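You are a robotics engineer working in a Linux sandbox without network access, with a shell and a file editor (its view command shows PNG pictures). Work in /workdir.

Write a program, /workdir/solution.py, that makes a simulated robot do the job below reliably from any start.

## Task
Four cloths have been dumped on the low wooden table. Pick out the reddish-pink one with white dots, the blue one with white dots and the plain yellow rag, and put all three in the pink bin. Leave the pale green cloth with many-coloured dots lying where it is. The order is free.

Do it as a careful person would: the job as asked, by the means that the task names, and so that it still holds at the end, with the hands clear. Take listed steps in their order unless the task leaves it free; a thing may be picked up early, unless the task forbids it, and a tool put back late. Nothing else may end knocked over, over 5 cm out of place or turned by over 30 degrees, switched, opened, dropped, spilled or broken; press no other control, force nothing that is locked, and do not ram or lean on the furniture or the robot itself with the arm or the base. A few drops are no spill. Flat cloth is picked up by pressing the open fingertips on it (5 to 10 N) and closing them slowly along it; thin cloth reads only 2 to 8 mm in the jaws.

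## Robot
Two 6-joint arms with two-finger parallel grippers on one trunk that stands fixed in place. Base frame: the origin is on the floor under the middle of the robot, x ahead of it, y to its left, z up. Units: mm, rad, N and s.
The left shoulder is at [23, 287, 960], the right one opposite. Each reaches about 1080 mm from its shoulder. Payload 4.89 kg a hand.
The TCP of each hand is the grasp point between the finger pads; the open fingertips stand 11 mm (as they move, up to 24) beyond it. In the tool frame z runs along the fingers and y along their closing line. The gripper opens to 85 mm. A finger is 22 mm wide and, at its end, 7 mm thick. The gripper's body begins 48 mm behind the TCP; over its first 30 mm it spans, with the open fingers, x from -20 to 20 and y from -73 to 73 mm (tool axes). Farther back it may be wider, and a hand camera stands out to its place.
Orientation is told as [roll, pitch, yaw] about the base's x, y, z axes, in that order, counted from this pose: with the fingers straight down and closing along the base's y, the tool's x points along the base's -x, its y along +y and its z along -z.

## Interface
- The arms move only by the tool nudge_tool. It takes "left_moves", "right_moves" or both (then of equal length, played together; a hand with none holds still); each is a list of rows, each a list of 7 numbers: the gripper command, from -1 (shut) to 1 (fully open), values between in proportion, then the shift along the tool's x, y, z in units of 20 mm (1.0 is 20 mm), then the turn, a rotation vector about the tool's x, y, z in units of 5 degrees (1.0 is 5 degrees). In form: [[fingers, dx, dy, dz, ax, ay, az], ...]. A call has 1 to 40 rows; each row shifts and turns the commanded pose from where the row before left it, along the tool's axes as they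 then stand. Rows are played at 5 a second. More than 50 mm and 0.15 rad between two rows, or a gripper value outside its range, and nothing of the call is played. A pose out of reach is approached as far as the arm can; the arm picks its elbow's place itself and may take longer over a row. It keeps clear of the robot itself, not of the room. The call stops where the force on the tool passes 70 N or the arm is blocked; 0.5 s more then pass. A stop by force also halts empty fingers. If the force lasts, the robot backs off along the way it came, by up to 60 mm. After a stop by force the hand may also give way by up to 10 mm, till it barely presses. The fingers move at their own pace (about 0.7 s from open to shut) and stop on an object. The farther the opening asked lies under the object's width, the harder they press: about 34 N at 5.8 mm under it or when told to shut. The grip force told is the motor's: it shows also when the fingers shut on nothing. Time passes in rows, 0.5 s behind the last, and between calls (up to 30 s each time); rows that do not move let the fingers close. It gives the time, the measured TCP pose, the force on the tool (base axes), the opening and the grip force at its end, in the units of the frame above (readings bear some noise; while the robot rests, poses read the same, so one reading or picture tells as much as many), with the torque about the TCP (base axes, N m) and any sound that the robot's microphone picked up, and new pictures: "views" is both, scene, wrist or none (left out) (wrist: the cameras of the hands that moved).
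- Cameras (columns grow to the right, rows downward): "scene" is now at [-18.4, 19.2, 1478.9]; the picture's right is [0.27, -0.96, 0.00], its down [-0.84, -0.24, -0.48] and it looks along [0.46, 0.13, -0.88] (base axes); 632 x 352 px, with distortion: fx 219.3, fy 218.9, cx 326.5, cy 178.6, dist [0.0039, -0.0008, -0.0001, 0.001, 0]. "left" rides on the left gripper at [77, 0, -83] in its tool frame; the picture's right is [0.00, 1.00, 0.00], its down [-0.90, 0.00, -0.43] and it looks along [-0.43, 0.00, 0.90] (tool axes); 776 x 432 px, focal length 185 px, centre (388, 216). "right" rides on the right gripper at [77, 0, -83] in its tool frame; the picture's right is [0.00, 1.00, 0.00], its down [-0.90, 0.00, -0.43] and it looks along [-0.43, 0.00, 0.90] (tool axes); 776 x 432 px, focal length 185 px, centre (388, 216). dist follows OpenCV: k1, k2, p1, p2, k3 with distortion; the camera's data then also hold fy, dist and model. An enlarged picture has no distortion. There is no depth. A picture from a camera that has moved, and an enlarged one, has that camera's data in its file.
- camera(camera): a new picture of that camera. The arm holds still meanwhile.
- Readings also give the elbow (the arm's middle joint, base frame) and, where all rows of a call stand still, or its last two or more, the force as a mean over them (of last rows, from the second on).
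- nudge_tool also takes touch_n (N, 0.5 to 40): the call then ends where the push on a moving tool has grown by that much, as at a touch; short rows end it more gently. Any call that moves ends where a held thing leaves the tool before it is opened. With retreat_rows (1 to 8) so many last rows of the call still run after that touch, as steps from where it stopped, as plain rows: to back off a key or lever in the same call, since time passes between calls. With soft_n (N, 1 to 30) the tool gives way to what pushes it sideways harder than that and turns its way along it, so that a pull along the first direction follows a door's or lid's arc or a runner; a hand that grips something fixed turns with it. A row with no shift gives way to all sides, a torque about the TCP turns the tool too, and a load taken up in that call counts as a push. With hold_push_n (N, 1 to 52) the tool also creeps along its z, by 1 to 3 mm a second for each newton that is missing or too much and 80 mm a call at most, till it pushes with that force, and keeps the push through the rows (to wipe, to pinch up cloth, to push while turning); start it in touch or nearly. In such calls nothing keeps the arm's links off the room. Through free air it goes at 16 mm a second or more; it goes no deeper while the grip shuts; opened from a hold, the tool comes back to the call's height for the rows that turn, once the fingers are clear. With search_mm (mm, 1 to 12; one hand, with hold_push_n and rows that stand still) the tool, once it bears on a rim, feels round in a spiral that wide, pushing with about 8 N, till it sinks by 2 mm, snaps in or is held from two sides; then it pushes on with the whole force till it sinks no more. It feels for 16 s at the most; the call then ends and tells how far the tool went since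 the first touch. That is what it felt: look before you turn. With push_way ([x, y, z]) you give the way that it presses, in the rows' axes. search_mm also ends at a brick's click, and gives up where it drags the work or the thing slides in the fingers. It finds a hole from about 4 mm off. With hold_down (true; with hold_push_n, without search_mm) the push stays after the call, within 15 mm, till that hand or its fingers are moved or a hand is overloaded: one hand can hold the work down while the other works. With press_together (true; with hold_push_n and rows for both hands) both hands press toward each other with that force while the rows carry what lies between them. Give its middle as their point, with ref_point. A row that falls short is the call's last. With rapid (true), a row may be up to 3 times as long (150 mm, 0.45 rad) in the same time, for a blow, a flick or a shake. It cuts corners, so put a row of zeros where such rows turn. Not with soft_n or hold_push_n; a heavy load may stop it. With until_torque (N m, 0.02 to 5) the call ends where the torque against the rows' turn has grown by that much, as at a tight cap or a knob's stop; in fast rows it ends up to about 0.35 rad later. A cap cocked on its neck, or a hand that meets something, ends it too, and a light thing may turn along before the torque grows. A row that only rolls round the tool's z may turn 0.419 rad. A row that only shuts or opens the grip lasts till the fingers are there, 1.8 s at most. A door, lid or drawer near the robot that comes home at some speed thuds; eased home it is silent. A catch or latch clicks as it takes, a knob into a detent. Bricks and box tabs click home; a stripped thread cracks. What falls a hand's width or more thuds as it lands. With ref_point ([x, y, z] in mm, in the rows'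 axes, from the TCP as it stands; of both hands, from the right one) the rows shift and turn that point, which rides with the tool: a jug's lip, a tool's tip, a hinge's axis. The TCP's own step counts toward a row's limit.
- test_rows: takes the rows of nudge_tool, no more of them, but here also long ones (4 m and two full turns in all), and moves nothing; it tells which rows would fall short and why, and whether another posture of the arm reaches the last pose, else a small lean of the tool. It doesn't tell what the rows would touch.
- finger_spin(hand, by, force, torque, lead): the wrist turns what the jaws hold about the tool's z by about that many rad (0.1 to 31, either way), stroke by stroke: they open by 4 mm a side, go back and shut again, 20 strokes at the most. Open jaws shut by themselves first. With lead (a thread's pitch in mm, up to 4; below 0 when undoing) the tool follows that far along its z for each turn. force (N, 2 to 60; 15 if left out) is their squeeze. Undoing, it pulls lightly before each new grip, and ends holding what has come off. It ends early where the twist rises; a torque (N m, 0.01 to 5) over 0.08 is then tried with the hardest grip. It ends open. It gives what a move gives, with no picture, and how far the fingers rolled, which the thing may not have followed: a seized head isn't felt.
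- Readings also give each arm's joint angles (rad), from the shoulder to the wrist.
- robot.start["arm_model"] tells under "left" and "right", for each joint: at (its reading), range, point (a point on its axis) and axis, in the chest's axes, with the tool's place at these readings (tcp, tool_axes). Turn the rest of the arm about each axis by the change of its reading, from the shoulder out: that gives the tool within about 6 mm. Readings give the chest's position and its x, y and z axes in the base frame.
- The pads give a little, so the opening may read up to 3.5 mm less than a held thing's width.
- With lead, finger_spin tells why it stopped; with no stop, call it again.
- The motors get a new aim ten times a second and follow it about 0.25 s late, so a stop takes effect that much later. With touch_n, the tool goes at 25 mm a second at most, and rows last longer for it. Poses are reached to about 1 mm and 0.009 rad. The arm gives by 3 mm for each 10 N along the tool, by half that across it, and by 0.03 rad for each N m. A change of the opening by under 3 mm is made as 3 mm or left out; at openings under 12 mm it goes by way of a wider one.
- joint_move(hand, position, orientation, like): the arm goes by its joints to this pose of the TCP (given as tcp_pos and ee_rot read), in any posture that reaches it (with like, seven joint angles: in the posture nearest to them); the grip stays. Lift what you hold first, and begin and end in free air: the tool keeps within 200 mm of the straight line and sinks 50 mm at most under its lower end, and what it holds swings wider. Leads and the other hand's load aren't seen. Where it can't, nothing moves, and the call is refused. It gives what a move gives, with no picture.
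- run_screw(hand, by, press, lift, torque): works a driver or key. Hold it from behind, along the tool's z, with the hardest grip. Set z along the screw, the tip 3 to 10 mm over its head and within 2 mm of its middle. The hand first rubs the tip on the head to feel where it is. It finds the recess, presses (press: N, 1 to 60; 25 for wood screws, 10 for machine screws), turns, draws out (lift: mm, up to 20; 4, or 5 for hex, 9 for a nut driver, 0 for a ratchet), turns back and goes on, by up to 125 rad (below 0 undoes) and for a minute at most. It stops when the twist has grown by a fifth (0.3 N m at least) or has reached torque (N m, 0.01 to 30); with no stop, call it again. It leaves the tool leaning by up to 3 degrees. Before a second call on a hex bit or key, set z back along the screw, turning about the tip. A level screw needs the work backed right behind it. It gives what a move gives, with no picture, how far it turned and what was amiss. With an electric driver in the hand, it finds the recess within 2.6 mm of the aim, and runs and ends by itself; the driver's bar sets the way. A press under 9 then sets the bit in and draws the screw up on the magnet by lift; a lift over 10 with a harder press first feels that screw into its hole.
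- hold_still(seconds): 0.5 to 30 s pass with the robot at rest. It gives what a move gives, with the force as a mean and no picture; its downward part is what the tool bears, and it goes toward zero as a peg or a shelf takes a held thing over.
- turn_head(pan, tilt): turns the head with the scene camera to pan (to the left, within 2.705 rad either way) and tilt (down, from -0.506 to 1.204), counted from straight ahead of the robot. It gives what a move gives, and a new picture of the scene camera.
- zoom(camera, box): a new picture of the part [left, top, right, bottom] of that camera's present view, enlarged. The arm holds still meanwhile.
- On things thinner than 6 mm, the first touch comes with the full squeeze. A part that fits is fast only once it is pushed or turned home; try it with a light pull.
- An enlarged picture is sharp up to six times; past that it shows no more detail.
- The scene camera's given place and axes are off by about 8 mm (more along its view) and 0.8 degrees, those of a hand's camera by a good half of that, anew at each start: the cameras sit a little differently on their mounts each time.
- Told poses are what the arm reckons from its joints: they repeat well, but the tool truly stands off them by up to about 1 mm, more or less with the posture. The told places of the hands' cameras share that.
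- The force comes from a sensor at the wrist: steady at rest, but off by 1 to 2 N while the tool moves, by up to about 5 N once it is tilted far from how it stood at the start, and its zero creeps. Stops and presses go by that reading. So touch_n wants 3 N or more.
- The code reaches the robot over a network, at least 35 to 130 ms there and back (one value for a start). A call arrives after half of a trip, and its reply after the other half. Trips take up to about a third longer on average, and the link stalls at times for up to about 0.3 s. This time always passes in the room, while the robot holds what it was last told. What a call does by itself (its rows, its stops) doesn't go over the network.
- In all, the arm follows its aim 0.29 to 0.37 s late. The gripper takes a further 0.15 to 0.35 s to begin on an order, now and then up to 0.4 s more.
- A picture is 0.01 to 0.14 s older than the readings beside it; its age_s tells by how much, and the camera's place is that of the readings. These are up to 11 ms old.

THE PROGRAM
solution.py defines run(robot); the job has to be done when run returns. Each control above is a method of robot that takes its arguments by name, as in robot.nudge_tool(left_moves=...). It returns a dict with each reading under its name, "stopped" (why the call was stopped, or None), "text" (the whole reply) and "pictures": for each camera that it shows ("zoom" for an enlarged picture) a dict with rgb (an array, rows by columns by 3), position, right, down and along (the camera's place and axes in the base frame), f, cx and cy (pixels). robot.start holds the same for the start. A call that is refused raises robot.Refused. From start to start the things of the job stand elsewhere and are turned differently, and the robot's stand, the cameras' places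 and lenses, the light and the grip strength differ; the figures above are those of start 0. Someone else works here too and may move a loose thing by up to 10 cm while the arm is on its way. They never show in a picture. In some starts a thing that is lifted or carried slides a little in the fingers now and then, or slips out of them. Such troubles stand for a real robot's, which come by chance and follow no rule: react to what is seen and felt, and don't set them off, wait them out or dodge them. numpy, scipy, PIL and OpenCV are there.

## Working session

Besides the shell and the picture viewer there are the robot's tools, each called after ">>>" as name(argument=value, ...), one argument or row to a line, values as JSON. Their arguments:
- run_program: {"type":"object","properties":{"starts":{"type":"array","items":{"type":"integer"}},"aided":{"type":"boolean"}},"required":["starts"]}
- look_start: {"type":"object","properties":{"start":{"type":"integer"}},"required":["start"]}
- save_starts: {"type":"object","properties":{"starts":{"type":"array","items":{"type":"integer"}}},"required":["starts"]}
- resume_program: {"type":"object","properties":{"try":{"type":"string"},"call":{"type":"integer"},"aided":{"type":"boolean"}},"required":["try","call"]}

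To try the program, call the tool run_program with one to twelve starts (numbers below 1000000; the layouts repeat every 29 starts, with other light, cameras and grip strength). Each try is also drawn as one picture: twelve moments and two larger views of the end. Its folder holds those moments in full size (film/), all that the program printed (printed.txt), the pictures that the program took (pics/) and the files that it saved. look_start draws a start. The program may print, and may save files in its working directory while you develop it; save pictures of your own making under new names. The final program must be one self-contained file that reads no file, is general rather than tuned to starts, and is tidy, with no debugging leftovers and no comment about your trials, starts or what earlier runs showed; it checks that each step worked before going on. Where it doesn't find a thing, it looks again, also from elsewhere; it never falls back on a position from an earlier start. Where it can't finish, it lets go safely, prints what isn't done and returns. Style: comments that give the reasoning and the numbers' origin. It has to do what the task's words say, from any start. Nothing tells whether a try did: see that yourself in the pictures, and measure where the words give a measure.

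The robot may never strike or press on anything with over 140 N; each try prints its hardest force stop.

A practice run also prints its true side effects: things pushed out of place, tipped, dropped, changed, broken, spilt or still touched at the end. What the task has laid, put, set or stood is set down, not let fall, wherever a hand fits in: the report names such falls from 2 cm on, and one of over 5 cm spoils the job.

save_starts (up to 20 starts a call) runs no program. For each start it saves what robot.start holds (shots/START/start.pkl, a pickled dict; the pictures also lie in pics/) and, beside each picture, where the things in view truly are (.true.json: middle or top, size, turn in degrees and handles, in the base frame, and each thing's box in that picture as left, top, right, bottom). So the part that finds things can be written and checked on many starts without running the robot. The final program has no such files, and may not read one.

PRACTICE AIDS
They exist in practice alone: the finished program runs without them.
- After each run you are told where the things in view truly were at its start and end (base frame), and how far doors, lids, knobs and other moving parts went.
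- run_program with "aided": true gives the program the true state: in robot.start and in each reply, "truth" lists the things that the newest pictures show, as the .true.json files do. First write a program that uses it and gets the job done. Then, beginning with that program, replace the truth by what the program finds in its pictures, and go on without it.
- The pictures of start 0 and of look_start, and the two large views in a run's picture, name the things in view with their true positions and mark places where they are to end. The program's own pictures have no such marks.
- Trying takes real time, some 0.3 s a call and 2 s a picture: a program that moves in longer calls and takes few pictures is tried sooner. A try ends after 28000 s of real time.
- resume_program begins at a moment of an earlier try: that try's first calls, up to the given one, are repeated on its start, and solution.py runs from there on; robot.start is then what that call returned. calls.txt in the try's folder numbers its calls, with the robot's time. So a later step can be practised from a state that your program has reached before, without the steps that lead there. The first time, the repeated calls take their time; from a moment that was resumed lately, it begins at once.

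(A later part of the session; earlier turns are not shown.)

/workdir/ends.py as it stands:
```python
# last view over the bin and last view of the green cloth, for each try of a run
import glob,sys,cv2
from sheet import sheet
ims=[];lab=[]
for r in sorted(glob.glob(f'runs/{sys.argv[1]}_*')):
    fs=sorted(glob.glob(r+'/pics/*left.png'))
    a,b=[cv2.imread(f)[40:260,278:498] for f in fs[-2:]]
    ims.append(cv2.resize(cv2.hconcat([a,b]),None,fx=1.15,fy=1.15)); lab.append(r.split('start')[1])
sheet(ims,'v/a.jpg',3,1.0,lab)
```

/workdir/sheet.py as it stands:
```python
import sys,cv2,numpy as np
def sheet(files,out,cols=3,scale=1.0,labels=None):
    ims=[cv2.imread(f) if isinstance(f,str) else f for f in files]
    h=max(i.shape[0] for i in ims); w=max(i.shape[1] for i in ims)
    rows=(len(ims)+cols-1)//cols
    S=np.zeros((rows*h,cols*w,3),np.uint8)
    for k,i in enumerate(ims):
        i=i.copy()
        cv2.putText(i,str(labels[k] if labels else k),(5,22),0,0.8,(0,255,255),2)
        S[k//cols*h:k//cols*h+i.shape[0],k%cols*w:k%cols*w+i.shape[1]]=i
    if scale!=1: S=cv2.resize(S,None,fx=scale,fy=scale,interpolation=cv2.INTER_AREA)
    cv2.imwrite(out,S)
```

View /workdir/v/a.jpg

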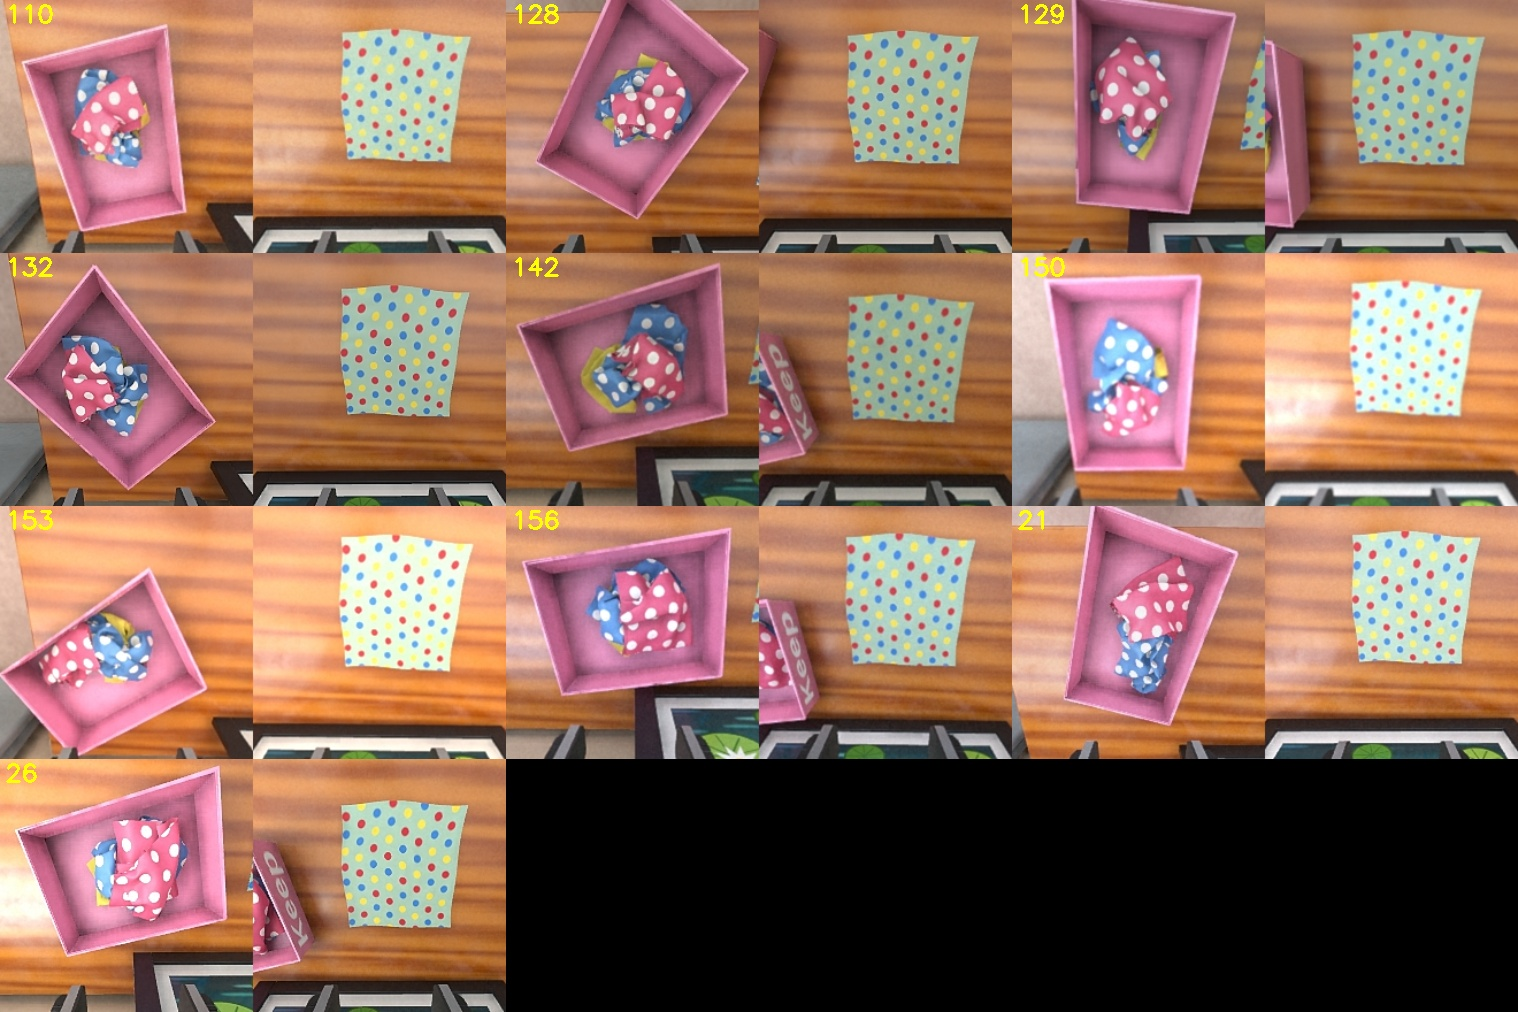

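```bash
cd /workdir && sed -n '/^class Job/,$p' solution.py
```

```text
class Job:
    CLEAR = BIN_HEIGHT + 50    # h of the TCP at which the tips pass 25 mm over the rim
    HIGH, CLOSE = 450, 310     # h of the camera for the table's whole depth, and for the heap
    MARGIN = 150               # of the map round the table, where tall things seem to lie
    TRIES = 12                 # three are needed; the rest is for slips and misses

    def __init__(self, robot):
        self.robot = robot
        self.hand, self.watcher = Hand(robot, "left"), Hand(robot, "right")
        self.reach = Reach(robot.start)
        self.mount = np.zeros(6)
        self.table = self.grid = self.top = self.back = self.heap = None
        self.box = self.watched = None    # the bin, and the same as the right hand sees it
        self.green_was = self.green_is = self.doubted = None
        self.laid = set()
        self.missed = {name: [] for name in TARGETS}

    # Looking

    def look(self, eye, h, yaw=0.0, pitch=0.0):
        """A view with the camera over `eye` at the height h, or as near to that as the arm's
        reach and the things at the table's back allow."""
        axes = attitude(yaw, pitch)
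        tcp = np.append(eye, self.table + h) - axes @ CAMERA
        tcp[0] = min(tcp[0], self.back - 75)    # the gripper's half span
        while not self.reach.allows(tcp, axes):
            tcp[:2] -= 10 * self.reach.outward(tcp)
        self.rise()
        self.hand.go(tcp, axes, step=48, within=100)
        return self.view()

    def view(self, whole=False):
        return View(self.hand.picture(), self.mount, whole)

    def flat(self, view):
        return Flat(view, self.grid, self.table, self.top, self.box)

    def rise(self):
        """Straight up till the hand is clear of the bin and the heap."""
        tcp = self.hand.tcp
        if tcp[2] < self.table + self.CLEAR - 15:
            self.hand.go([*tcp[:2], self.table + self.CLEAR], step=30)

    def map_table(self, views):
        """The table top's outline, and how far back the hand may go: to where the wood ends,
        at the table's edge or at the foot of what stands there. Glare hides some wood in every
        view but moves with the camera, so the views are united."""
        wood = np.vstack([view.on_level(wood_pixels(view), self.table) for view in views])
        wood = wood[np.linalg.norm(wood - np.median(wood, 0), axis=1) < 1000]
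        corners = cv2.boxPoints(cv2.minAreaRect(wood.astype(np.float32)))
        self.grid = Grid(corners.mean(0), np.ptp(corners, axis=0) / 2 + self.MARGIN)
        self.top = morph(self.grid.hull(corners), cv2.MORPH_DILATE, 30)
        free = np.zeros_like(self.top)
        for view in views:
            free |= view.read(view.colours["wood"] | view.colours["pink"], self.grid.at(self.table)) > 0.5
        free = morph(free & self.top, cv2.MORPH_OPEN, 10)
        ends = np.where(free, self.grid.xy[..., 0], -np.inf).max(1)
        self.back = np.percentile(ends[np.isfinite(ends)], 20)
        self.top &= self.grid.xy[..., 0] < self.back

    def overview_eyes(self):
        """Camera places along the table; a little before its middle, as the camera looks ahead."""
        low, high = self.grid.xy[0, 0] + self.MARGIN, self.grid.xy[-1, -1] - self.MARGIN
        return [np.array([(low[0] + high[0]) / 2 - 50, low[1] + share * (high[1] - low[1])])
                for share in (0.5, 0.8, 0.2)]

    def find_table(self):
        """Two views 90 mm apart give the table's height; if not, others are tried. They are taken
        from before the left shoulder, at the height at which the hands rest."""
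        views = []
        for place in ([630, 220], [700, 280], [630, 400], [700, 100], [560, 160]):
            self.hand.go([*place, 870], attitude(), step=48, within=100)
            views.append(self.view())
            self.table = table_height(*views[-2:]) if len(views) > 1 else None
            if self.table:
                return views[-2:]
        raise Setback("no table found")

    def survey(self):
        """Find the table, the heap and the bin, and correct the hand camera's mount."""
        # Out of the left arm's way, turned to face the table and the air over it.
        self.watcher.go([600, -440, 870], attitude(0, -0.25, 0.7), step=48, within=100)
        views = self.find_table()
        self.map_table(views)
        for eye in self.overview_eyes():
            views.append(self.look(eye, self.HIGH))
            self.map_table(views)
            green = self.flat(views[-1]).masks["green"]
            if green.any():
                break
        else:
            raise Setback("the green cloth is not to be seen")
        spot, middle = self.grid.xy[green].mean(0), self.overview_eyes()[0]
        # The place to look at the heap from: toward the table's middle, to take in more of it.
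        self.heap = np.array([middle[0], spot[1] + np.clip(middle[1] - spot[1], -80, 80)])
        views = [views[-1], self.look(self.heap, self.HIGH)]
        self.map_table(views)

        # The wrist's turn shows the mount's error across the tool, its tilt the error along it.
        for offset, yaw, pitch in (([0, -90], 0.6, 0), ([-130, -20], 0, -0.35), ([0, 50], -0.6, 0)):
            views.append(self.look(spot + offset, self.CLOSE, yaw, pitch))
        found = calibrate(views[3:] + views[1:3], self.grid, self.table, self.flat(views[3]).masks["green"])
        if found:
            self.mount, self.table = found
        for view in views:
            view.correct(self.mount)
        self.map_table(views)

        self.watched = find_bin(View(self.watcher.picture()), self.table)
        for eye in ([self.watched.centre - [30, 0]] if self.watched else []) + self.overview_eyes():
            self.box = find_bin(self.look(eye, self.HIGH), self.table, self.watched)
            if self.box:
                self.watched = self.watched or self.box
                return
        raise Setback("no bin found")

    def bin_moved(self):
        """Follow the bin with the right hand's camera and tell whether it has moved.
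        Only the change counts, so that camera's own error drops out."""
        seen = find_bin(View(self.watcher.picture()), self.table, self.watched)
        # A pixel is some 4 mm from there. While the bin is hidden, the left hand's own looks
        # and its touch have to do.
        if seen is None or seen.apart(self.watched) < 15:
            return False
        self.box = Bin(self.box.centre + seen.centre - self.watched.centre, seen.yaw, self.table)
        self.watched = seen
        return True

    def strays(self, eye):
        """Look from over `eye`; tell where wanted cloths lie outside the bin or over its rim."""
        view = self.look(eye, self.HIGH)
        self.bin_moved()
        over_bin = self.box.outside(view.position[:2]) < 0    # then no outer wall shows
        seen = find_bin(view, self.table, self.box)
        if seen and (over_bin or seen.apart(self.box) < 20):    # a part of it can fit in other ways
            self.box = seen
        flat, found = self.flat(view), {}
        for name in TARGETS:
            out = largest(patches(flat.masks[name] & ~flat.bin, 200 if over_bin else PATCH))
            if out.any():
                found[name] = self.grid.xy[out].mean(0)
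            elif over_bin and flat.masks[name].any():
                self.laid.add(name)
        if eye is self.heap:
            self.green_is = green_corners([flat])
            if self.green_was is None:
                self.green_was = self.green_is
        return found

    def search(self):
        """Strays as seen from over the bin and the heap; if one is missing, from along the table."""
        found = self.strays(self.box.centre - [30, 0]) if self.green_was is not None else {}
        found.update(self.strays(self.heap))
        for eye in self.overview_eyes():
            if not found and len(self.laid) < len(TARGETS):
                found = self.strays(eye)
        self.laid -= set(found)
        return found

    def hanging(self):
        """The cloths that hang from the hand and their lowest level, seen from the right hand
        on an upright screen through the TCP."""
        tcp, side = self.hand.tcp, View(self.watcher.picture(), whole=True)
        sight = tcp[:2] - side.position[:2]
        across = np.array([-sight[1], sight[0], 0]) / np.linalg.norm(sight)
        levels = np.arange(tcp[2] + 20, self.box.rim, -CELL)
        screen = (np.arange(-130, 131, CELL)[None, :, None] * across
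                  + np.column_stack([np.tile(tcp[:2], (len(levels), 1)), levels])[:, None])
        pixels = side.project(screen).reshape(-1, 2)
        frame = np.clip([pixels.min(0) - 10, pixels.max(0) + 10], 0, side.rgb.shape[1::-1]).astype(int)
        if np.ptp(frame, axis=0).min() > 20:
            enlarged = self.robot.zoom(camera="right", box=frame.ravel().tolist())
            side = View(enlarged["pictures"]["zoom"], whole=True)
        c = colours(np.nan_to_num(side.read(side.rgb, screen)))
        # Opening drops the speckles of the room behind; closing bridges the cloths' dots.
        kinds = {name: patches(morph(c[colour], cv2.MORPH_OPEN, 6), PATCH / 2)
                 for name, colour in zip(TARGETS, ("yellow", "blue", "pink"))}
        labels, _ = ndimage.label(morph(np.any(list(kinds.values()), 0), cv2.MORPH_CLOSE, 24))
        at_tips = labels[np.linalg.norm(screen - tcp + [0, 0, 40], axis=2) < 45]
        bundle = np.isin(labels, at_tips[at_tips > 0])
        if not bundle.any():    # not seen: reckon with the longest
            return set(), tcp[2] - LONGEST
        lowest = levels[bundle.any(1)].min()
        if lowest < self.box.rim + 10:    # it goes on below
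            return set(), lowest - 30
        return {name for name, mask in kinds.items() if area(mask & bundle) > 2 * PATCH}, lowest

    # Handling

    def pinch(self, name, spot):
        """Shut the jaws on that cloth; tell the map of the green cloth's far part, which has to
        stay covered. Its near part may rise and fall back, and its edge may creep by 20 mm."""
        hand, missed = self.hand, self.missed[name]
        hand.width = OPEN
        views = [self.look(spot + offset, self.CLOSE) for offset in ([-10, -70], [-10, 70], [-70, 0])]
        self.bin_moved()
        flats = [self.flat(view) for view in views]
        relief = Relief(flats, spot, self.box)
        spare = to_spare(name, relief, green_corners(flats))
        pinch = plan_pinch(name, relief, spare, self.box, self.back, self.reach, missed)
        if pinch is None:
            missed.append(spot)
            raise Setback(f"no safe pinch on the {name} cloth")

        def check_unmoved(least):
            """A shift by 25 mm takes a quarter or more off the agreement. A cloth that was
            found again at the same spot after such a doubt only looks odd from close by."""
            if self.doubted is None or np.linalg.norm(spot - self.doubted) > 15:
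                if relief.agreement(self.flat(self.view(whole=True)), name) < least:
                    self.doubted = spot
                    raise Setback(f"the {name} cloth seems to have been moved")

        hand.width = pinch.width
        hand.go([*pinch.xy, self.table + self.CLEAR - 10], attitude(pinch.yaw))
        if self.bin_moved():
            raise Setback("the bin has been moved")
        check_unmoved(0.8)

        # Below the rim the hand always feels its way, in case the bin is not where it was.
        if pinch.level is None:
            touched = hand.move([*pinch.xy, self.table + tip(pinch.width) - 12], step=5, touch_n=4)
            there = touched and hand.tcp[2] - tip(pinch.width) < self.table + 25    # not on the bin
        else:
            there = not hand.move([*pinch.xy, self.table + pinch.level + tip(0)], step=5, touch_n=5)
        if not there:
            missed.append(pinch.xy)
            raise Setback("the fingertips did not come down as planned")
        check_unmoved(0.65)
        if pinch.level is None:
            hand.gather(pinch.drift)
        else:
            hand.set_jaws(0.0)
        green = morph(np.any([flat.masks["green"] for flat in flats], 0), cv2.MORPH_ERODE, 40)
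        return green & (np.linalg.norm(self.grid.xy - pinch.xy, axis=2) > 150)

    def lift(self, name, green):
        """Lift the cloth till it hangs clear of the rim; tell what hangs there. It goes straight
        up and slowly: a cloth that lies on it then slides off, while a sideways pull drags it."""
        hand, missed, low = self.hand, self.missed[name], self.hand.tcp
        hand.move(low + [0, 0, 25], step=10)
        if not hand.holds():
            missed.append(low[:2])
            raise Setback(f"the pinch missed the {name} cloth")
        for rise in (80, 130, 180):    # stages of 50 mm, so that a drag is seen while it is small
            self.carry(low + [0, 0, rise], step=11)
            now = self.flat(self.view(whole=True))
            if area(green & now.masks["bare"] & ~now.bin) > 2 * PATCH:
                missed.append(low[:2])
                hand.go(low + [0, 0, 15], step=10)
                raise Setback("the green cloth came along")
        self.carry([*low[:2], self.table + 290], step=20)    # enough for the rag, the smallest
        while True:
            held, lowest = self.hanging()
            if lowest > self.box.rim + 25 or hand.tcp[2] > self.box.rim + LONGEST:
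                return held | {name}
            self.carry(hand.tcp + [0, 0, min(self.box.rim + 60 - lowest, 100)], step=20)

    def carry(self, tcp, axes=None, step=25.0):
        """A move slow enough for the cloth not to swing, after which it must still be held."""
        self.hand.go(tcp, axes, step)
        if not self.hand.holds():
            raise Setback("the cloth has slipped out")

    def put(self, held):
        """Lower the hanging cloth into the bin till it lies folded there, and let go."""
        hand, carry_z = self.hand, self.hand.tcp[2]
        level = 30 + 10 * len(self.laid - held)    # a cloth adds about 10 mm to the soft pile
        for _ in range(4):    # whenever the bin has moved meanwhile, rise and aim anew
            self.bin_moved()
            pose = plan_put(self.box, carry_z, level, self.reach)
            if pose is None:
                break
            tcp, axes = pose
            self.carry([*tcp[:2], carry_z], axes)
            if self.bin_moved():
                continue
            self.carry([*tcp[:2], self.table + self.CLEAR], axes, step=20)
            if not self.bin_moved():
                hand.move(tcp, axes, step=5, touch_n=5)
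                if hand.tcp[2] < tcp[2] + 20 and not self.bin_moved():
                    hand.set_jaws(RELEASE)
                    self.laid |= held
                    return
            self.carry([*hand.tcp[:2], carry_z])
        raise Setback("the cloth could not be lowered into the bin")

    def let_go(self):
        """Set down what the hand may hold where it is, then open and rise."""
        hand = self.hand
        if hand.holds() and hand.tcp[2] > self.table + 70:
            hand.move([*hand.tcp[:2], min(hand.tcp[2], self.table + self.CLEAR)], step=20)
            hand.move([*hand.tcp[:2], self.table + 65], step=5, touch_n=5)
        if hand.width == 0:
            hand.set_jaws(RELEASE)
        self.rise()

    def work(self):
        """Look, take the topmost cloth that is still out, and so on till none is."""
        self.survey()
        for _ in range(self.TRIES):
            try:
                found = self.search()
                if not found:
                    return
                # A cloth that fails again and again waits for the others, which may be in its way.
                name = min(found, key=lambda name: (len(self.missed[name]) // 3, TARGETS.index(name)))
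                self.put(self.lift(name, self.pinch(name, found[name])))
            except Setback as setback:
                print(f"Trying again: {setback}.")
                self.let_go()
        self.search()

    def faults(self):
        """What is not as asked, by the last look."""
        faults = [f"the {name} cloth was not seen in the bin" for name in TARGETS if name not in self.laid]
        was, now = self.green_was, self.green_is
        if was is not None and (now is None or np.linalg.norm(now.mean(0) - was.mean(0)) > 50):
            faults.append("the green cloth is no longer where it lay")
        return faults


def run(robot):
    job = Job(robot)
    try:
        job.work()
    except (Setback, robot.Refused) as trouble:
        print(f"Stopped: {trouble}.")
        try:
            if job.table:
                job.let_go()
        except (Setback, robot.Refused) as trouble:
            print(f"The hand could not be drawn back: {trouble}.")
    faults = job.faults()
    print(f"Not done: {'; '.join(faults)}." if faults else "Done: the three cloths are in the bin.")
```

>>> run_program(
  starts=[2914,2915,2917,2918,2919,29000,29001,29002,29003,29004,580006,580007],
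)

```text
start 2914: the program ran to its end; ended at 171 s after 141 calls; force stops 0; side effects: none; picture: runs/023_start2914/film.png
truly, at the start (base frame, mm): cotton square middle [620.0, 450.0, 458.0], its own corners [[629.0, 342.0, 456.0], [634.0, 347.0, 458.0], [630.0, 349.0, 459.0], [625.0, 349.0, 462.0]], 27% lying open; keep bin middle [590.0, 70.0, 505.0], turned -81.0 degrees; cotton square middle [724.0, 410.0, 471.0], its own corners [[624.0, 510.0, 461.0], [624.0, 314.0, 456.0], [817.0, 390.0, 456.0], [792.0, 515.0, 456.0]], 42% lying open; cleaning rag middle [669.0, 452.0, 491.0], its own corners [[594.0, 526.0, 468.0], [618.0, 390.0, 460.0], [733.0, 390.0, 491.0], [733.0, 532.0, 457.0]], 46% lying open; painting cloth middle [668.0, 528.0, 458.0], its own corners [[783.0, 638.0, 456.0], [565.0, 643.0, 456.0], [558.0, 424.0, 462.0], [775.0, 418.0, 456.0]], 100% lying open; framed picture middle [981.0, 485.0, 872.0], turned -90.0 degrees
truly, at the end (base frame, mm): cotton square middle [548.0, 49.0, 496.0], its own corners [[616.0, 63.0, 513.0], [611.0, 61.0, 513.0], [611.0, 60.0, 524.0], [606.0, 59.0, 546.0]], 14% lying open; keep bin middle [590.0, 70.0, 505.0], turned -81.0 degrees; cotton square middle [601.0, 77.0, 481.0], its own corners [[584.0, 102.0, 465.0], [563.0, 19.0, 468.0], [657.0, 20.0, 459.0], [681.0, 140.0, 459.0]], 22% lying open; cleaning rag middle [579.0, 64.0, 466.0], its own corners [[533.0, 41.0, 459.0], [591.0, -13.0, 465.0], [657.0, 26.0, 459.0], [590.0, 118.0, 459.0]], 33% lying open; framed picture middle [981.0, 485.0, 872.0], turned -90.0 degrees; painting cloth middle [668.0, 527.0, 456.0], its own corners [[782.0, 637.0, 456.0], [564.0, 643.0, 456.0], [558.0, 423.0, 457.0], [775.0, 417.0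, 456.0]], 100% lying open
Done: the three cloths are in the bin.

start 2915: the program ran to its end; ended at 171 s after 141 calls; force stops 0; side effects: none; picture: runs/023_start2915/film.png
truly, at the start (base frame, mm): cotton square middle [670.0, 450.0, 458.0], its own corners [[679.0, 342.0, 456.0], [684.0, 347.0, 458.0], [680.0, 349.0, 459.0], [675.0, 349.0, 462.0]], 27% lying open; keep bin middle [642.0, 20.0, 505.0], turned 138.0 degrees; cotton square middle [774.0, 410.0, 471.0], its own corners [[674.0, 510.0, 461.0], [674.0, 314.0, 456.0], [867.0, 390.0, 456.0], [842.0, 515.0, 456.0]], 42% lying open; cleaning rag middle [719.0, 452.0, 491.0], its own corners [[644.0, 526.0, 468.0], [668.0, 390.0, 460.0], [783.0, 390.0, 491.0], [783.0, 532.0, 457.0]], 46% lying open
truly, at the end (base frame, mm): cotton square middle [624.0, -35.0, 498.0], its own corners [[660.0, 32.0, 511.0], [655.0, 29.0, 517.0], [659.0, 25.0, 518.0], [659.0, 27.0, 528.0]], 13% lying open; keep bin middle [642.0, 20.0, 505.0], turned 138.0 degrees; cotton square middle [646.0, 11.0, 481.0], its own corners [[646.0, 7.0, 461.0], [669.0, -23.0, 460.0], [738.0, 43.0, 459.0], [678.0, 85.0, 462.0]], 20% lying open; cleaning rag middle [622.0, 2.0, 464.0], its own corners [[629.0, -82.0, 460.0], [675.0, -68.0, 459.0], [688.0, 66.0, 460.0], [573.0, 14.0, 459.0]], 35% lying open; framed picture middle [1031.0, 485.0, 872.0], turned -90.0 degrees; painting cloth middle [717.0, 526.0, 456.0], its own corners [[832.0, 637.0, 456.0], [614.0, 642.0, 456.0], [608.0, 422.0, 457.0], [825.0, 417.0, 456.0]], 100% lying open
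Done: the three cloths are in the bin.

start 2917: the program ran to its end; ended at 175 s after 141 calls; force stops 0; side effects: none; picture: runs/023_start2917/film.png
truly, at the start (base frame, mm): cotton square middle [620.0, 450.0, 458.0], its own corners [[629.0, 342.0, 456.0], [634.0, 347.0, 458.0], [630.0, 349.0, 459.0], [625.0, 349.0, 462.0]], 27% lying open; keep bin middle [614.0, 33.0, 505.0], turned 124.0 degrees; cotton square middle [724.0, 410.0, 471.0], its own corners [[624.0, 510.0, 461.0], [624.0, 314.0, 456.0], [817.0, 390.0, 456.0], [792.0, 515.0, 456.0]], 42% lying open; cleaning rag middle [669.0, 452.0, 491.0], its own corners [[594.0, 526.0, 468.0], [618.0, 390.0, 460.0], [733.0, 390.0, 491.0], [733.0, 532.0, 457.0]], 46% lying open; framed picture middle [981.0, 485.0, 872.0], turned -90.0 degrees; painting cloth middle [668.0, 528.0, 458.0], its own corners [[783.0, 638.0, 456.0], [565.0, 643.0, 456.0], [558.0, 424.0, 462.0], [775.0, 418.0, 456.0]], 100% lying open; first window blind slat middle [1081.0, -520.0, 947.0], turned to 0.0 degrees (shut -2.0, open 72.0)
truly, at the end (base frame, mm): cotton square middle [600.0, -13.0, 501.0], its own corners [[635.0, 30.0, 507.0], [638.0, 23.0, 510.0], [640.0, 18.0, 512.0], [650.0, 12.0, 519.0]], 13% lying open; keep bin middle [614.0, 33.0, 505.0], turned 124.0 degrees; cotton square middle [597.0, 6.0, 479.0], its own corners [[581.0, -5.0, 471.0], [623.0, -35.0, 460.0], [682.0, 38.0, 460.0], [626.0, 72.0, 461.0]], 22% lying open; cleaning rag middle [585.0, 7.0, 466.0], its own corners [[543.0, -11.0, 459.0], [645.0, -23.0, 459.0], [676.0, 27.0, 459.0], [573.0, 12.0, 459.0]], 33% lying open; framed picture middle [981.0, 485.0, 872.0], turned -90.0 degrees; painting cloth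 middle [668.0, 527.0, 456.0], its own corners [[782.0, 638.0, 456.0], [564.0, 642.0, 456.0], [559.0, 422.0, 457.0], [777.0, 418.0, 456.0]], 100% lying open
truly, parts that move: first window blind slat turns from -2 (shut) to 72 (open) degrees: 0 at the start, 0 to 0 on the way, 0 at the end
Done: the three cloths are in the bin.

start 2918: the program ran to its end; ended at 179 s after 138 calls; force stops 0; side effects: none; picture: runs/023_start2918/film.png
truly, at the start (base frame, mm): cotton square middle [620.0, 400.0, 458.0], its own corners [[629.0, 292.0, 456.0], [634.0, 297.0, 458.0], [630.0, 299.0, 459.0], [625.0, 299.0, 462.0]], 27% lying open; keep bin middle [753.0, -179.0, 505.0], turned 92.0 degrees; cotton square middle [724.0, 360.0, 471.0], its own corners [[623.0, 461.0, 461.0], [624.0, 264.0, 456.0], [817.0, 341.0, 456.0], [792.0, 465.0, 456.0]], 42% lying open; cleaning rag middle [669.0, 402.0, 491.0], its own corners [[594.0, 476.0, 468.0], [618.0, 341.0, 460.0], [733.0, 340.0, 491.0], [733.0, 482.0, 457.0]], 46% lying open
truly, at the end (base frame, mm): cotton square middle [701.0, -199.0, 489.0], its own corners [[766.0, -172.0, 506.0], [760.0, -163.0, 511.0], [759.0, -163.0, 516.0], [756.0, -159.0, 528.0]], 15% lying open; keep bin middle [753.0, -179.0, 505.0], turned 92.0 degrees; cotton square middle [770.0, -169.0, 478.0], its own corners [[735.0, -140.0, 461.0], [719.0, -152.0, 477.0], [763.0, -189.0, 492.0], [818.0, -200.0, 459.0]], 23% lying open; framed picture middle [981.0, 435.0, 872.0], turned -90.0 degrees; painting cloth middle [669.0, 474.0, 456.0], its own corners [[780.0, 588.0, 456.0], [562.0, 588.0, 456.0], [561.0, 368.0, 457.0], [777.0, 370.0, 460.0]], 100% lying open
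Done: the three cloths are in the bin.

start 2919: the program ran to its end; ended at 179 s after 141 calls; force stops 0; side effects: none; picture: runs/023_start2919/film.png
truly, at the start (base frame, mm): cotton square middle [670.0, 400.0, 458.0], its own corners [[679.0, 292.0, 456.0], [684.0, 297.0, 458.0], [680.0, 299.0, 459.0], [675.0, 299.0, 462.0]], 27% lying open; keep bin middle [697.0, 7.0, 505.0], turned -91.0 degrees; cotton square middle [774.0, 360.0, 471.0], its own corners [[674.0, 460.0, 461.0], [674.0, 264.0, 456.0], [867.0, 340.0, 456.0], [842.0, 465.0, 456.0]], 42% lying open; cleaning rag middle [719.0, 402.0, 491.0], its own corners [[644.0, 476.0, 468.0], [668.0, 340.0, 460.0], [783.0, 340.0, 491.0], [783.0, 482.0, 457.0]], 46% lying open; painting cloth middle [718.0, 478.0, 458.0], its own corners [[833.0, 588.0, 456.0], [615.0, 593.0, 456.0], [608.0, 374.0, 462.0], [825.0, 368.0, 456.0]], 100% lying open
truly, at the end (base frame, mm): cotton square middle [664.0, -16.0, 504.0], its own corners [[718.0, 18.0, 492.0], [720.0, 5.0, 498.0], [728.0, 4.0, 500.0], [723.0, -21.0, 511.0]], 13% lying open; keep bin middle [697.0, 7.0, 505.0], turned -91.0 degrees; cotton square middle [678.0, -1.0, 477.0], its own corners [[660.0, 6.0, 477.0], [720.0, -53.0, 459.0], [777.0, -36.0, 461.0], [730.0, 70.0, 459.0]], 22% lying open; cleaning rag middle [676.0, 10.0, 465.0], its own corners [[645.0, -22.0, 459.0], [686.0, -44.0, 459.0], [761.0, -28.0, 459.0], [674.0, 56.0, 459.0]], 30% lying open; framed picture middle [1031.0, 435.0, 872.0], turned -90.0 degrees; painting cloth middle [718.0, 476.0, 456.0], its own corners [[832.0, 588.0, 456.0], [614.0, 592.0, 456.0], [609.0, 372.0, 457.0], [827.0, 368.0, 456.0]], 100% lying open
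Done: the three cloths are in the bin.

start 29000: the program ran to its end; ended at 167 s after 141 calls; force stops 0; side effects: none; picture: runs/023_start29000/film.png
truly, at the start (base frame, mm): cotton square middle [620.0, 350.0, 458.0], its own corners [[629.0, 242.0, 456.0], [634.0, 247.0, 458.0], [630.0, 249.0, 459.0], [625.0, 249.0, 462.0]], 27% lying open; keep bin middle [746.0, -127.0, 505.0], turned -146.0 degrees; cotton square middle [724.0, 310.0, 471.0], its own corners [[623.0, 411.0, 461.0], [624.0, 214.0, 456.0], [817.0, 291.0, 456.0], [792.0, 415.0, 456.0]], 42% lying open; cleaning rag middle [669.0, 352.0, 491.0], its own corners [[594.0, 426.0, 468.0], [618.0, 291.0, 460.0], [733.0, 290.0, 491.0], [733.0, 432.0, 457.0]], 46% lying open; framed picture middle [981.0, 385.0, 872.0], turned -90.0 degrees; painting cloth middle [668.0, 428.0, 458.0], its own corners [[782.0, 538.0, 456.0], [565.0, 543.0, 456.0], [558.0, 325.0, 462.0], [774.0, 319.0, 456.0]], 100% lying open
truly, at the end (base frame, mm): cotton square middle [715.0, -95.0, 500.0], its own corners [[749.0, -154.0, 509.0], [750.0, -149.0, 509.0], [744.0, -151.0, 516.0], [753.0, -141.0, 533.0]], 13% lying open; keep bin middle [746.0, -127.0, 505.0], turned -146.0 degrees; cotton square middle [725.0, -113.0, 478.0], its own corners [[747.0, -106.0, 465.0], [707.0, -174.0, 492.0], [743.0, -207.0, 461.0], [781.0, -158.0, 461.0]], 21% lying open; cleaning rag middle [726.0, -139.0, 466.0], its own corners [[671.0, -117.0, 459.0], [717.0, -176.0, 459.0], [725.0, -216.0, 459.0], [798.0, -85.0, 461.0]], 36% lying open; framed picture middle [981.0, 385.0, 872.0], turned -90.0 degrees; painting cloth middle [668.0, 427.0, 456.0], its own corners [[782.0, 537.0, 456.0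], [564.0, 543.0, 456.0], [558.0, 323.0, 457.0], [775.0, 317.0, 456.0]], 100% lying open
Done: the three cloths are in the bin.

start 29001: the program ran to its end; ended at 173 s after 138 calls; force stops 0; side effects: none; picture: runs/023_start29001/film.png
truly, at the start (base frame, mm): cotton square middle [670.0, 400.0, 458.0], its own corners [[679.0, 292.0, 456.0], [684.0, 297.0, 458.0], [680.0, 299.0, 459.0], [675.0, 299.0, 462.0]], 27% lying open; keep bin middle [696.0, 2.0, 505.0], turned 120.0 degrees; cotton square middle [774.0, 360.0, 471.0], its own corners [[674.0, 460.0, 461.0], [674.0, 264.0, 456.0], [867.0, 340.0, 456.0], [842.0, 465.0, 456.0]], 42% lying open; cleaning rag middle [719.0, 402.0, 491.0], its own corners [[644.0, 476.0, 468.0], [668.0, 340.0, 460.0], [783.0, 340.0, 491.0], [783.0, 482.0, 457.0]], 46% lying open; painting cloth middle [718.0, 478.0, 458.0], its own corners [[833.0, 588.0, 456.0], [615.0, 593.0, 456.0], [608.0, 374.0, 462.0], [825.0, 368.0, 456.0]], 100% lying open
truly, at the end (base frame, mm): cotton square middle [663.0, -35.0, 494.0], its own corners [[709.0, 22.0, 508.0], [704.0, 8.0, 515.0], [707.0, 21.0, 523.0], [709.0, 19.0, 530.0]], 14% lying open; keep bin middle [696.0, 2.0, 505.0], turned 120.0 degrees; cotton square middle [695.0, 6.0, 482.0], its own corners [[683.0, 43.0, 459.0], [626.0, -10.0, 475.0], [708.0, 4.0, 486.0], [777.0, 68.0, 459.0]], 21% lying open; cleaning rag middle [675.0, -7.0, 465.0], its own corners [[665.0, -52.0, 459.0], [713.0, -53.0, 459.0], [763.0, 17.0, 459.0], [650.0, 30.0, 459.0]], 29% lying open; framed picture middle [1031.0, 435.0, 872.0], turned -90.0 degrees; painting cloth middle [718.0, 477.0, 456.0], its own corners [[832.0, 588.0, 456.0], [614.0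, 592.0, 456.0], [609.0, 372.0, 457.0], [826.0, 369.0, 457.0]], 100% lying open
Done: the three cloths are in the bin.

start 29002: the program ran to its end; ended at 173 s after 144 calls; force stops 0; side effects: none; picture: runs/023_start29002/film.png
truly, at the start (base frame, mm): cotton square middle [720.0, 400.0, 458.0], its own corners [[729.0, 292.0, 456.0], [734.0, 297.0, 458.0], [730.0, 299.0, 459.0], [725.0, 299.0, 462.0]], 27% lying open; keep bin middle [842.0, 87.0, 505.0], turned -155.0 degrees; cotton square middle [824.0, 360.0, 471.0], its own corners [[724.0, 460.0, 461.0], [724.0, 264.0, 456.0], [917.0, 340.0, 456.0], [892.0, 465.0, 456.0]], 42% lying open; cleaning rag middle [769.0, 402.0, 491.0], its own corners [[694.0, 476.0, 468.0], [718.0, 340.0, 460.0], [833.0, 340.0, 491.0], [833.0, 482.0, 457.0]], 46% lying open; framed picture middle [1081.0, 435.0, 872.0], turned -90.0 degrees; painting cloth middle [768.0, 478.0, 458.0], its own corners [[883.0, 588.0, 456.0], [665.0, 593.0, 456.0], [658.0, 374.0, 462.0], [875.0, 368.0, 456.0]], 100% lying open
truly, at the end (base frame, mm): cotton square middle [829.0, 124.0, 504.0], its own corners [[844.0, 61.0, 499.0], [847.0, 65.0, 507.0], [840.0, 62.0, 512.0], [842.0, 63.0, 530.0]], 13% lying open; keep bin middle [842.0, 87.0, 505.0], turned -155.0 degrees; cotton square middle [818.0, 91.0, 478.0], its own corners [[818.0, 48.0, 460.0], [842.0, 50.0, 476.0], [825.0, 78.0, 481.0], [856.0, 147.0, 459.0]], 21% lying open; cleaning rag middle [847.0, 96.0, 465.0], its own corners [[796.0, 66.0, 459.0], [791.0, 97.0, 461.0], [805.0, 16.0, 459.0], [920.0, 135.0, 461.0]], 35% lying open; framed picture middle [1081.0, 435.0, 872.0], turned -90.0 degrees; painting cloth middle [768.0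, 476.0, 456.0], its own corners [[882.0, 588.0, 456.0], [664.0, 592.0, 456.0], [658.0, 372.0, 457.0], [876.0, 367.0, 456.0]], 100% lying open
Done: the three cloths are in the bin.

start 29003: the program ran to its end; ended at 170 s after 144 calls; force stops 0; side effects: none; picture: runs/023_start29003/film.png
truly, at the start (base frame, mm): cotton square middle [720.0, 350.0, 458.0], its own corners [[729.0, 242.0, 456.0], [734.0, 247.0, 458.0], [730.0, 249.0, 459.0], [725.0, 249.0, 462.0]], 27% lying open; keep bin middle [764.0, 5.0, 505.0], turned -23.0 degrees; cotton square middle [824.0, 310.0, 471.0], its own corners [[724.0, 410.0, 461.0], [724.0, 214.0, 456.0], [917.0, 290.0, 456.0], [892.0, 415.0, 456.0]], 42% lying open; cleaning rag middle [769.0, 352.0, 491.0], its own corners [[694.0, 426.0, 468.0], [718.0, 290.0, 460.0], [833.0, 290.0, 491.0], [833.0, 432.0, 457.0]], 46% lying open; painting cloth middle [768.0, 428.0, 458.0], its own corners [[883.0, 538.0, 456.0], [665.0, 543.0, 456.0], [658.0, 324.0, 462.0], [875.0, 318.0, 456.0]], 100% lying open
truly, at the end (base frame, mm): cotton square middle [727.0, -32.0, 499.0], its own corners [[764.0, 7.0, 507.0], [762.0, 12.0, 515.0], [762.0, 12.0, 520.0], [764.0, 11.0, 536.0]], 12% lying open; keep bin middle [764.0, 5.0, 505.0], turned -23.0 degrees; cotton square middle [753.0, -26.0, 477.0], its own corners [[749.0, -21.0, 464.0], [813.0, -9.0, 464.0], [806.0, 20.0, 459.0], [723.0, 40.0, 460.0]], 21% lying open; cleaning rag middle [748.0, -25.0, 463.0], its own corners [[806.0, -17.0, 459.0], [801.0, -75.0, 460.0], [793.0, 54.0, 460.0], [677.0, -9.0, 460.0]], 32% lying open; framed picture middle [1081.0, 385.0, 872.0], turned -90.0 degrees; painting cloth middle [768.0, 425.0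, 456.0], its own corners [[881.0, 537.0, 456.0], [663.0, 540.0, 456.0], [660.0, 320.0, 457.0], [877.0, 317.0, 456.0]], 100% lying open
Done: the three cloths are in the bin.

start 29004: the program ran to its end; ended at 168 s after 144 calls; force stops 0; side effects: none; picture: runs/023_start29004/film.png
truly, at the start (base frame, mm): cotton square middle [670.0, 400.0, 458.0], its own corners [[679.0, 292.0, 456.0], [684.0, 297.0, 458.0], [680.0, 299.0, 459.0], [675.0, 299.0, 462.0]], 27% lying open; keep bin middle [695.0, 27.0, 505.0], turned -88.0 degrees; cotton square middle [774.0, 360.0, 471.0], its own corners [[674.0, 460.0, 461.0], [674.0, 264.0, 456.0], [867.0, 340.0, 456.0], [842.0, 465.0, 456.0]], 42% lying open; cleaning rag middle [719.0, 402.0, 491.0], its own corners [[644.0, 476.0, 468.0], [668.0, 340.0, 460.0], [783.0, 340.0, 491.0], [783.0, 482.0, 457.0]], 46% lying open; framed picture middle [1031.0, 435.0, 872.0], turned -90.0 degrees; painting cloth middle [718.0, 478.0, 458.0], its own corners [[833.0, 588.0, 456.0], [615.0, 593.0, 456.0], [608.0, 374.0, 462.0], [825.0, 368.0, 456.0]], 100% lying open
truly, at the end (base frame, mm): cotton square middle [647.0, 26.0, 502.0], its own corners [[716.0, 43.0, 498.0], [710.0, 46.0, 505.0], [711.0, 43.0, 508.0], [714.0, 47.0, 523.0]], 13% lying open; keep bin middle [695.0, 27.0, 505.0], turned -88.0 degrees; cotton square middle [669.0, 17.0, 479.0], its own corners [[661.0, 30.0, 476.0], [727.0, -25.0, 460.0], [758.0, -45.0, 460.0], [728.0, 57.0, 460.0]], 19% lying open; cleaning rag middle [678.0, 30.0, 464.0], its own corners [[711.0, -9.0, 459.0], [662.0, -34.0, 459.0], [731.0, -22.0, 461.0], [665.0, 122.0, 460.0]], 36% lying open; framed picture middle [1031.0, 435.0,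 872.0], turned -90.0 degrees; painting cloth middle [718.0, 476.0, 456.0], its own corners [[832.0, 588.0, 456.0], [614.0, 591.0, 456.0], [610.0, 371.0, 457.0], [827.0, 368.0, 456.0]], 100% lying open
Done: the three cloths are in the bin.

start 580006: the program ran to its end; ended at 179 s after 142 calls; force stops 0; side effects: none; picture: runs/023_start580006/film.png
truly, at the start (base frame, mm): cotton square middle [720.0, 450.0, 458.0], its own corners [[729.0, 342.0, 456.0], [734.0, 347.0, 458.0], [730.0, 349.0, 459.0], [725.0, 349.0, 462.0]], 27% lying open; keep bin middle [720.0, -83.0, 505.0], turned -96.0 degrees; cotton square middle [824.0, 410.0, 471.0], its own corners [[723.0, 511.0, 461.0], [724.0, 314.0, 456.0], [917.0, 391.0, 456.0], [892.0, 515.0, 456.0]], 42% lying open; cleaning rag middle [769.0, 452.0, 491.0], its own corners [[694.0, 526.0, 468.0], [718.0, 391.0, 460.0], [833.0, 390.0, 491.0], [833.0, 532.0, 457.0]], 46% lying open; framed picture middle [1081.0, 485.0, 872.0], turned -90.0 degrees
truly, at the end (base frame, mm): cotton square middle [680.0, -128.0, 489.0], its own corners [[732.0, -139.0, 511.0], [729.0, -146.0, 515.0], [729.0, -153.0, 512.0], [732.0, -165.0, 510.0]], 11% lying open; keep bin middle [720.0, -83.0, 505.0], turned -96.0 degrees; cotton square middle [695.0, -91.0, 476.0], its own corners [[680.0, -76.0, 482.0], [722.0, -124.0, 459.0], [792.0, -164.0, 460.0], [747.0, -30.0, 471.0]], 24% lying open; cleaning rag middle [720.0, -69.0, 468.0], its own corners [[668.0, -121.0, 459.0], [697.0, -113.0, 460.0], [797.0, -64.0, 459.0], [763.0, -66.0, 459.0]], 24% lying open; framed picture middle [1081.0, 485.0, 872.0], turned -90.0 degrees; painting cloth middle [768.0, 524.0, 456.0], its own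 corners [[880.0, 637.0, 456.0], [662.0, 638.0, 456.0], [661.0, 418.0, 457.0], [878.0, 417.0, 456.0]], 100% lying open
Done: the three cloths are in the bin.

start 580007: the program ran to its end; ended at 178 s after 141 calls; force stops 0; side effects: none; picture: runs/023_start580007/film.png
truly, at the start (base frame, mm): cotton square middle [670.0, 400.0, 458.0], its own corners [[679.0, 292.0, 456.0], [684.0, 297.0, 458.0], [680.0, 299.0, 459.0], [675.0, 299.0, 462.0]], 27% lying open; keep bin middle [673.0, -11.0, 505.0], turned 91.0 degrees; cotton square middle [774.0, 360.0, 471.0], its own corners [[674.0, 460.0, 461.0], [674.0, 264.0, 456.0], [867.0, 340.0, 456.0], [842.0, 465.0, 456.0]], 42% lying open; cleaning rag middle [719.0, 402.0, 491.0], its own corners [[644.0, 476.0, 468.0], [668.0, 340.0, 460.0], [783.0, 340.0, 491.0], [783.0, 482.0, 457.0]], 46% lying open; painting cloth middle [718.0, 478.0, 458.0], its own corners [[833.0, 588.0, 456.0], [615.0, 593.0, 456.0], [608.0, 374.0, 462.0], [825.0, 368.0, 456.0]], 100% lying open
truly, at the end (base frame, mm): cotton square middle [634.0, -32.0, 502.0], its own corners [[690.0, -5.0, 484.0], [687.0, -14.0, 494.0], [688.0, -7.0, 498.0], [692.0, -2.0, 513.0]], 11% lying open; keep bin middle [673.0, -11.0, 505.0], turned 91.0 degrees; cotton square middle [621.0, -18.0, 474.0], its own corners [[650.0, 71.0, 459.0], [650.0, -78.0, 464.0], [720.0, -17.0, 461.0], [657.0, 9.0, 478.0]], 27% lying open; cleaning rag middle [653.0, -21.0, 466.0], its own corners [[596.0, -48.0, 459.0], [669.0, -71.0, 459.0], [708.0, -83.0, 459.0], [650.0, -3.0, 459.0]], 32% lying open; framed picture middle [1031.0, 435.0, 872.0], turned -90.0 degrees; painting cloth middle [719.0, 477.0, 456.0], its own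 corners [[832.0, 589.0, 456.0], [614.0, 591.0, 456.0], [611.0, 371.0, 457.0], [829.0, 369.0, 456.0]], 100% lying open
Done: the three cloths are in the bin.
```

```bash
cd /workdir && cmp solution.py tmp/final_v2.py && echo same && python3 ends.py 023 && ls -la v/a.jpg && wc -l solution.py
```

```text
same
-rw-r--r-- 1 agent agent 508688 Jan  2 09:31 v/a.jpg
1039 solution.py
```

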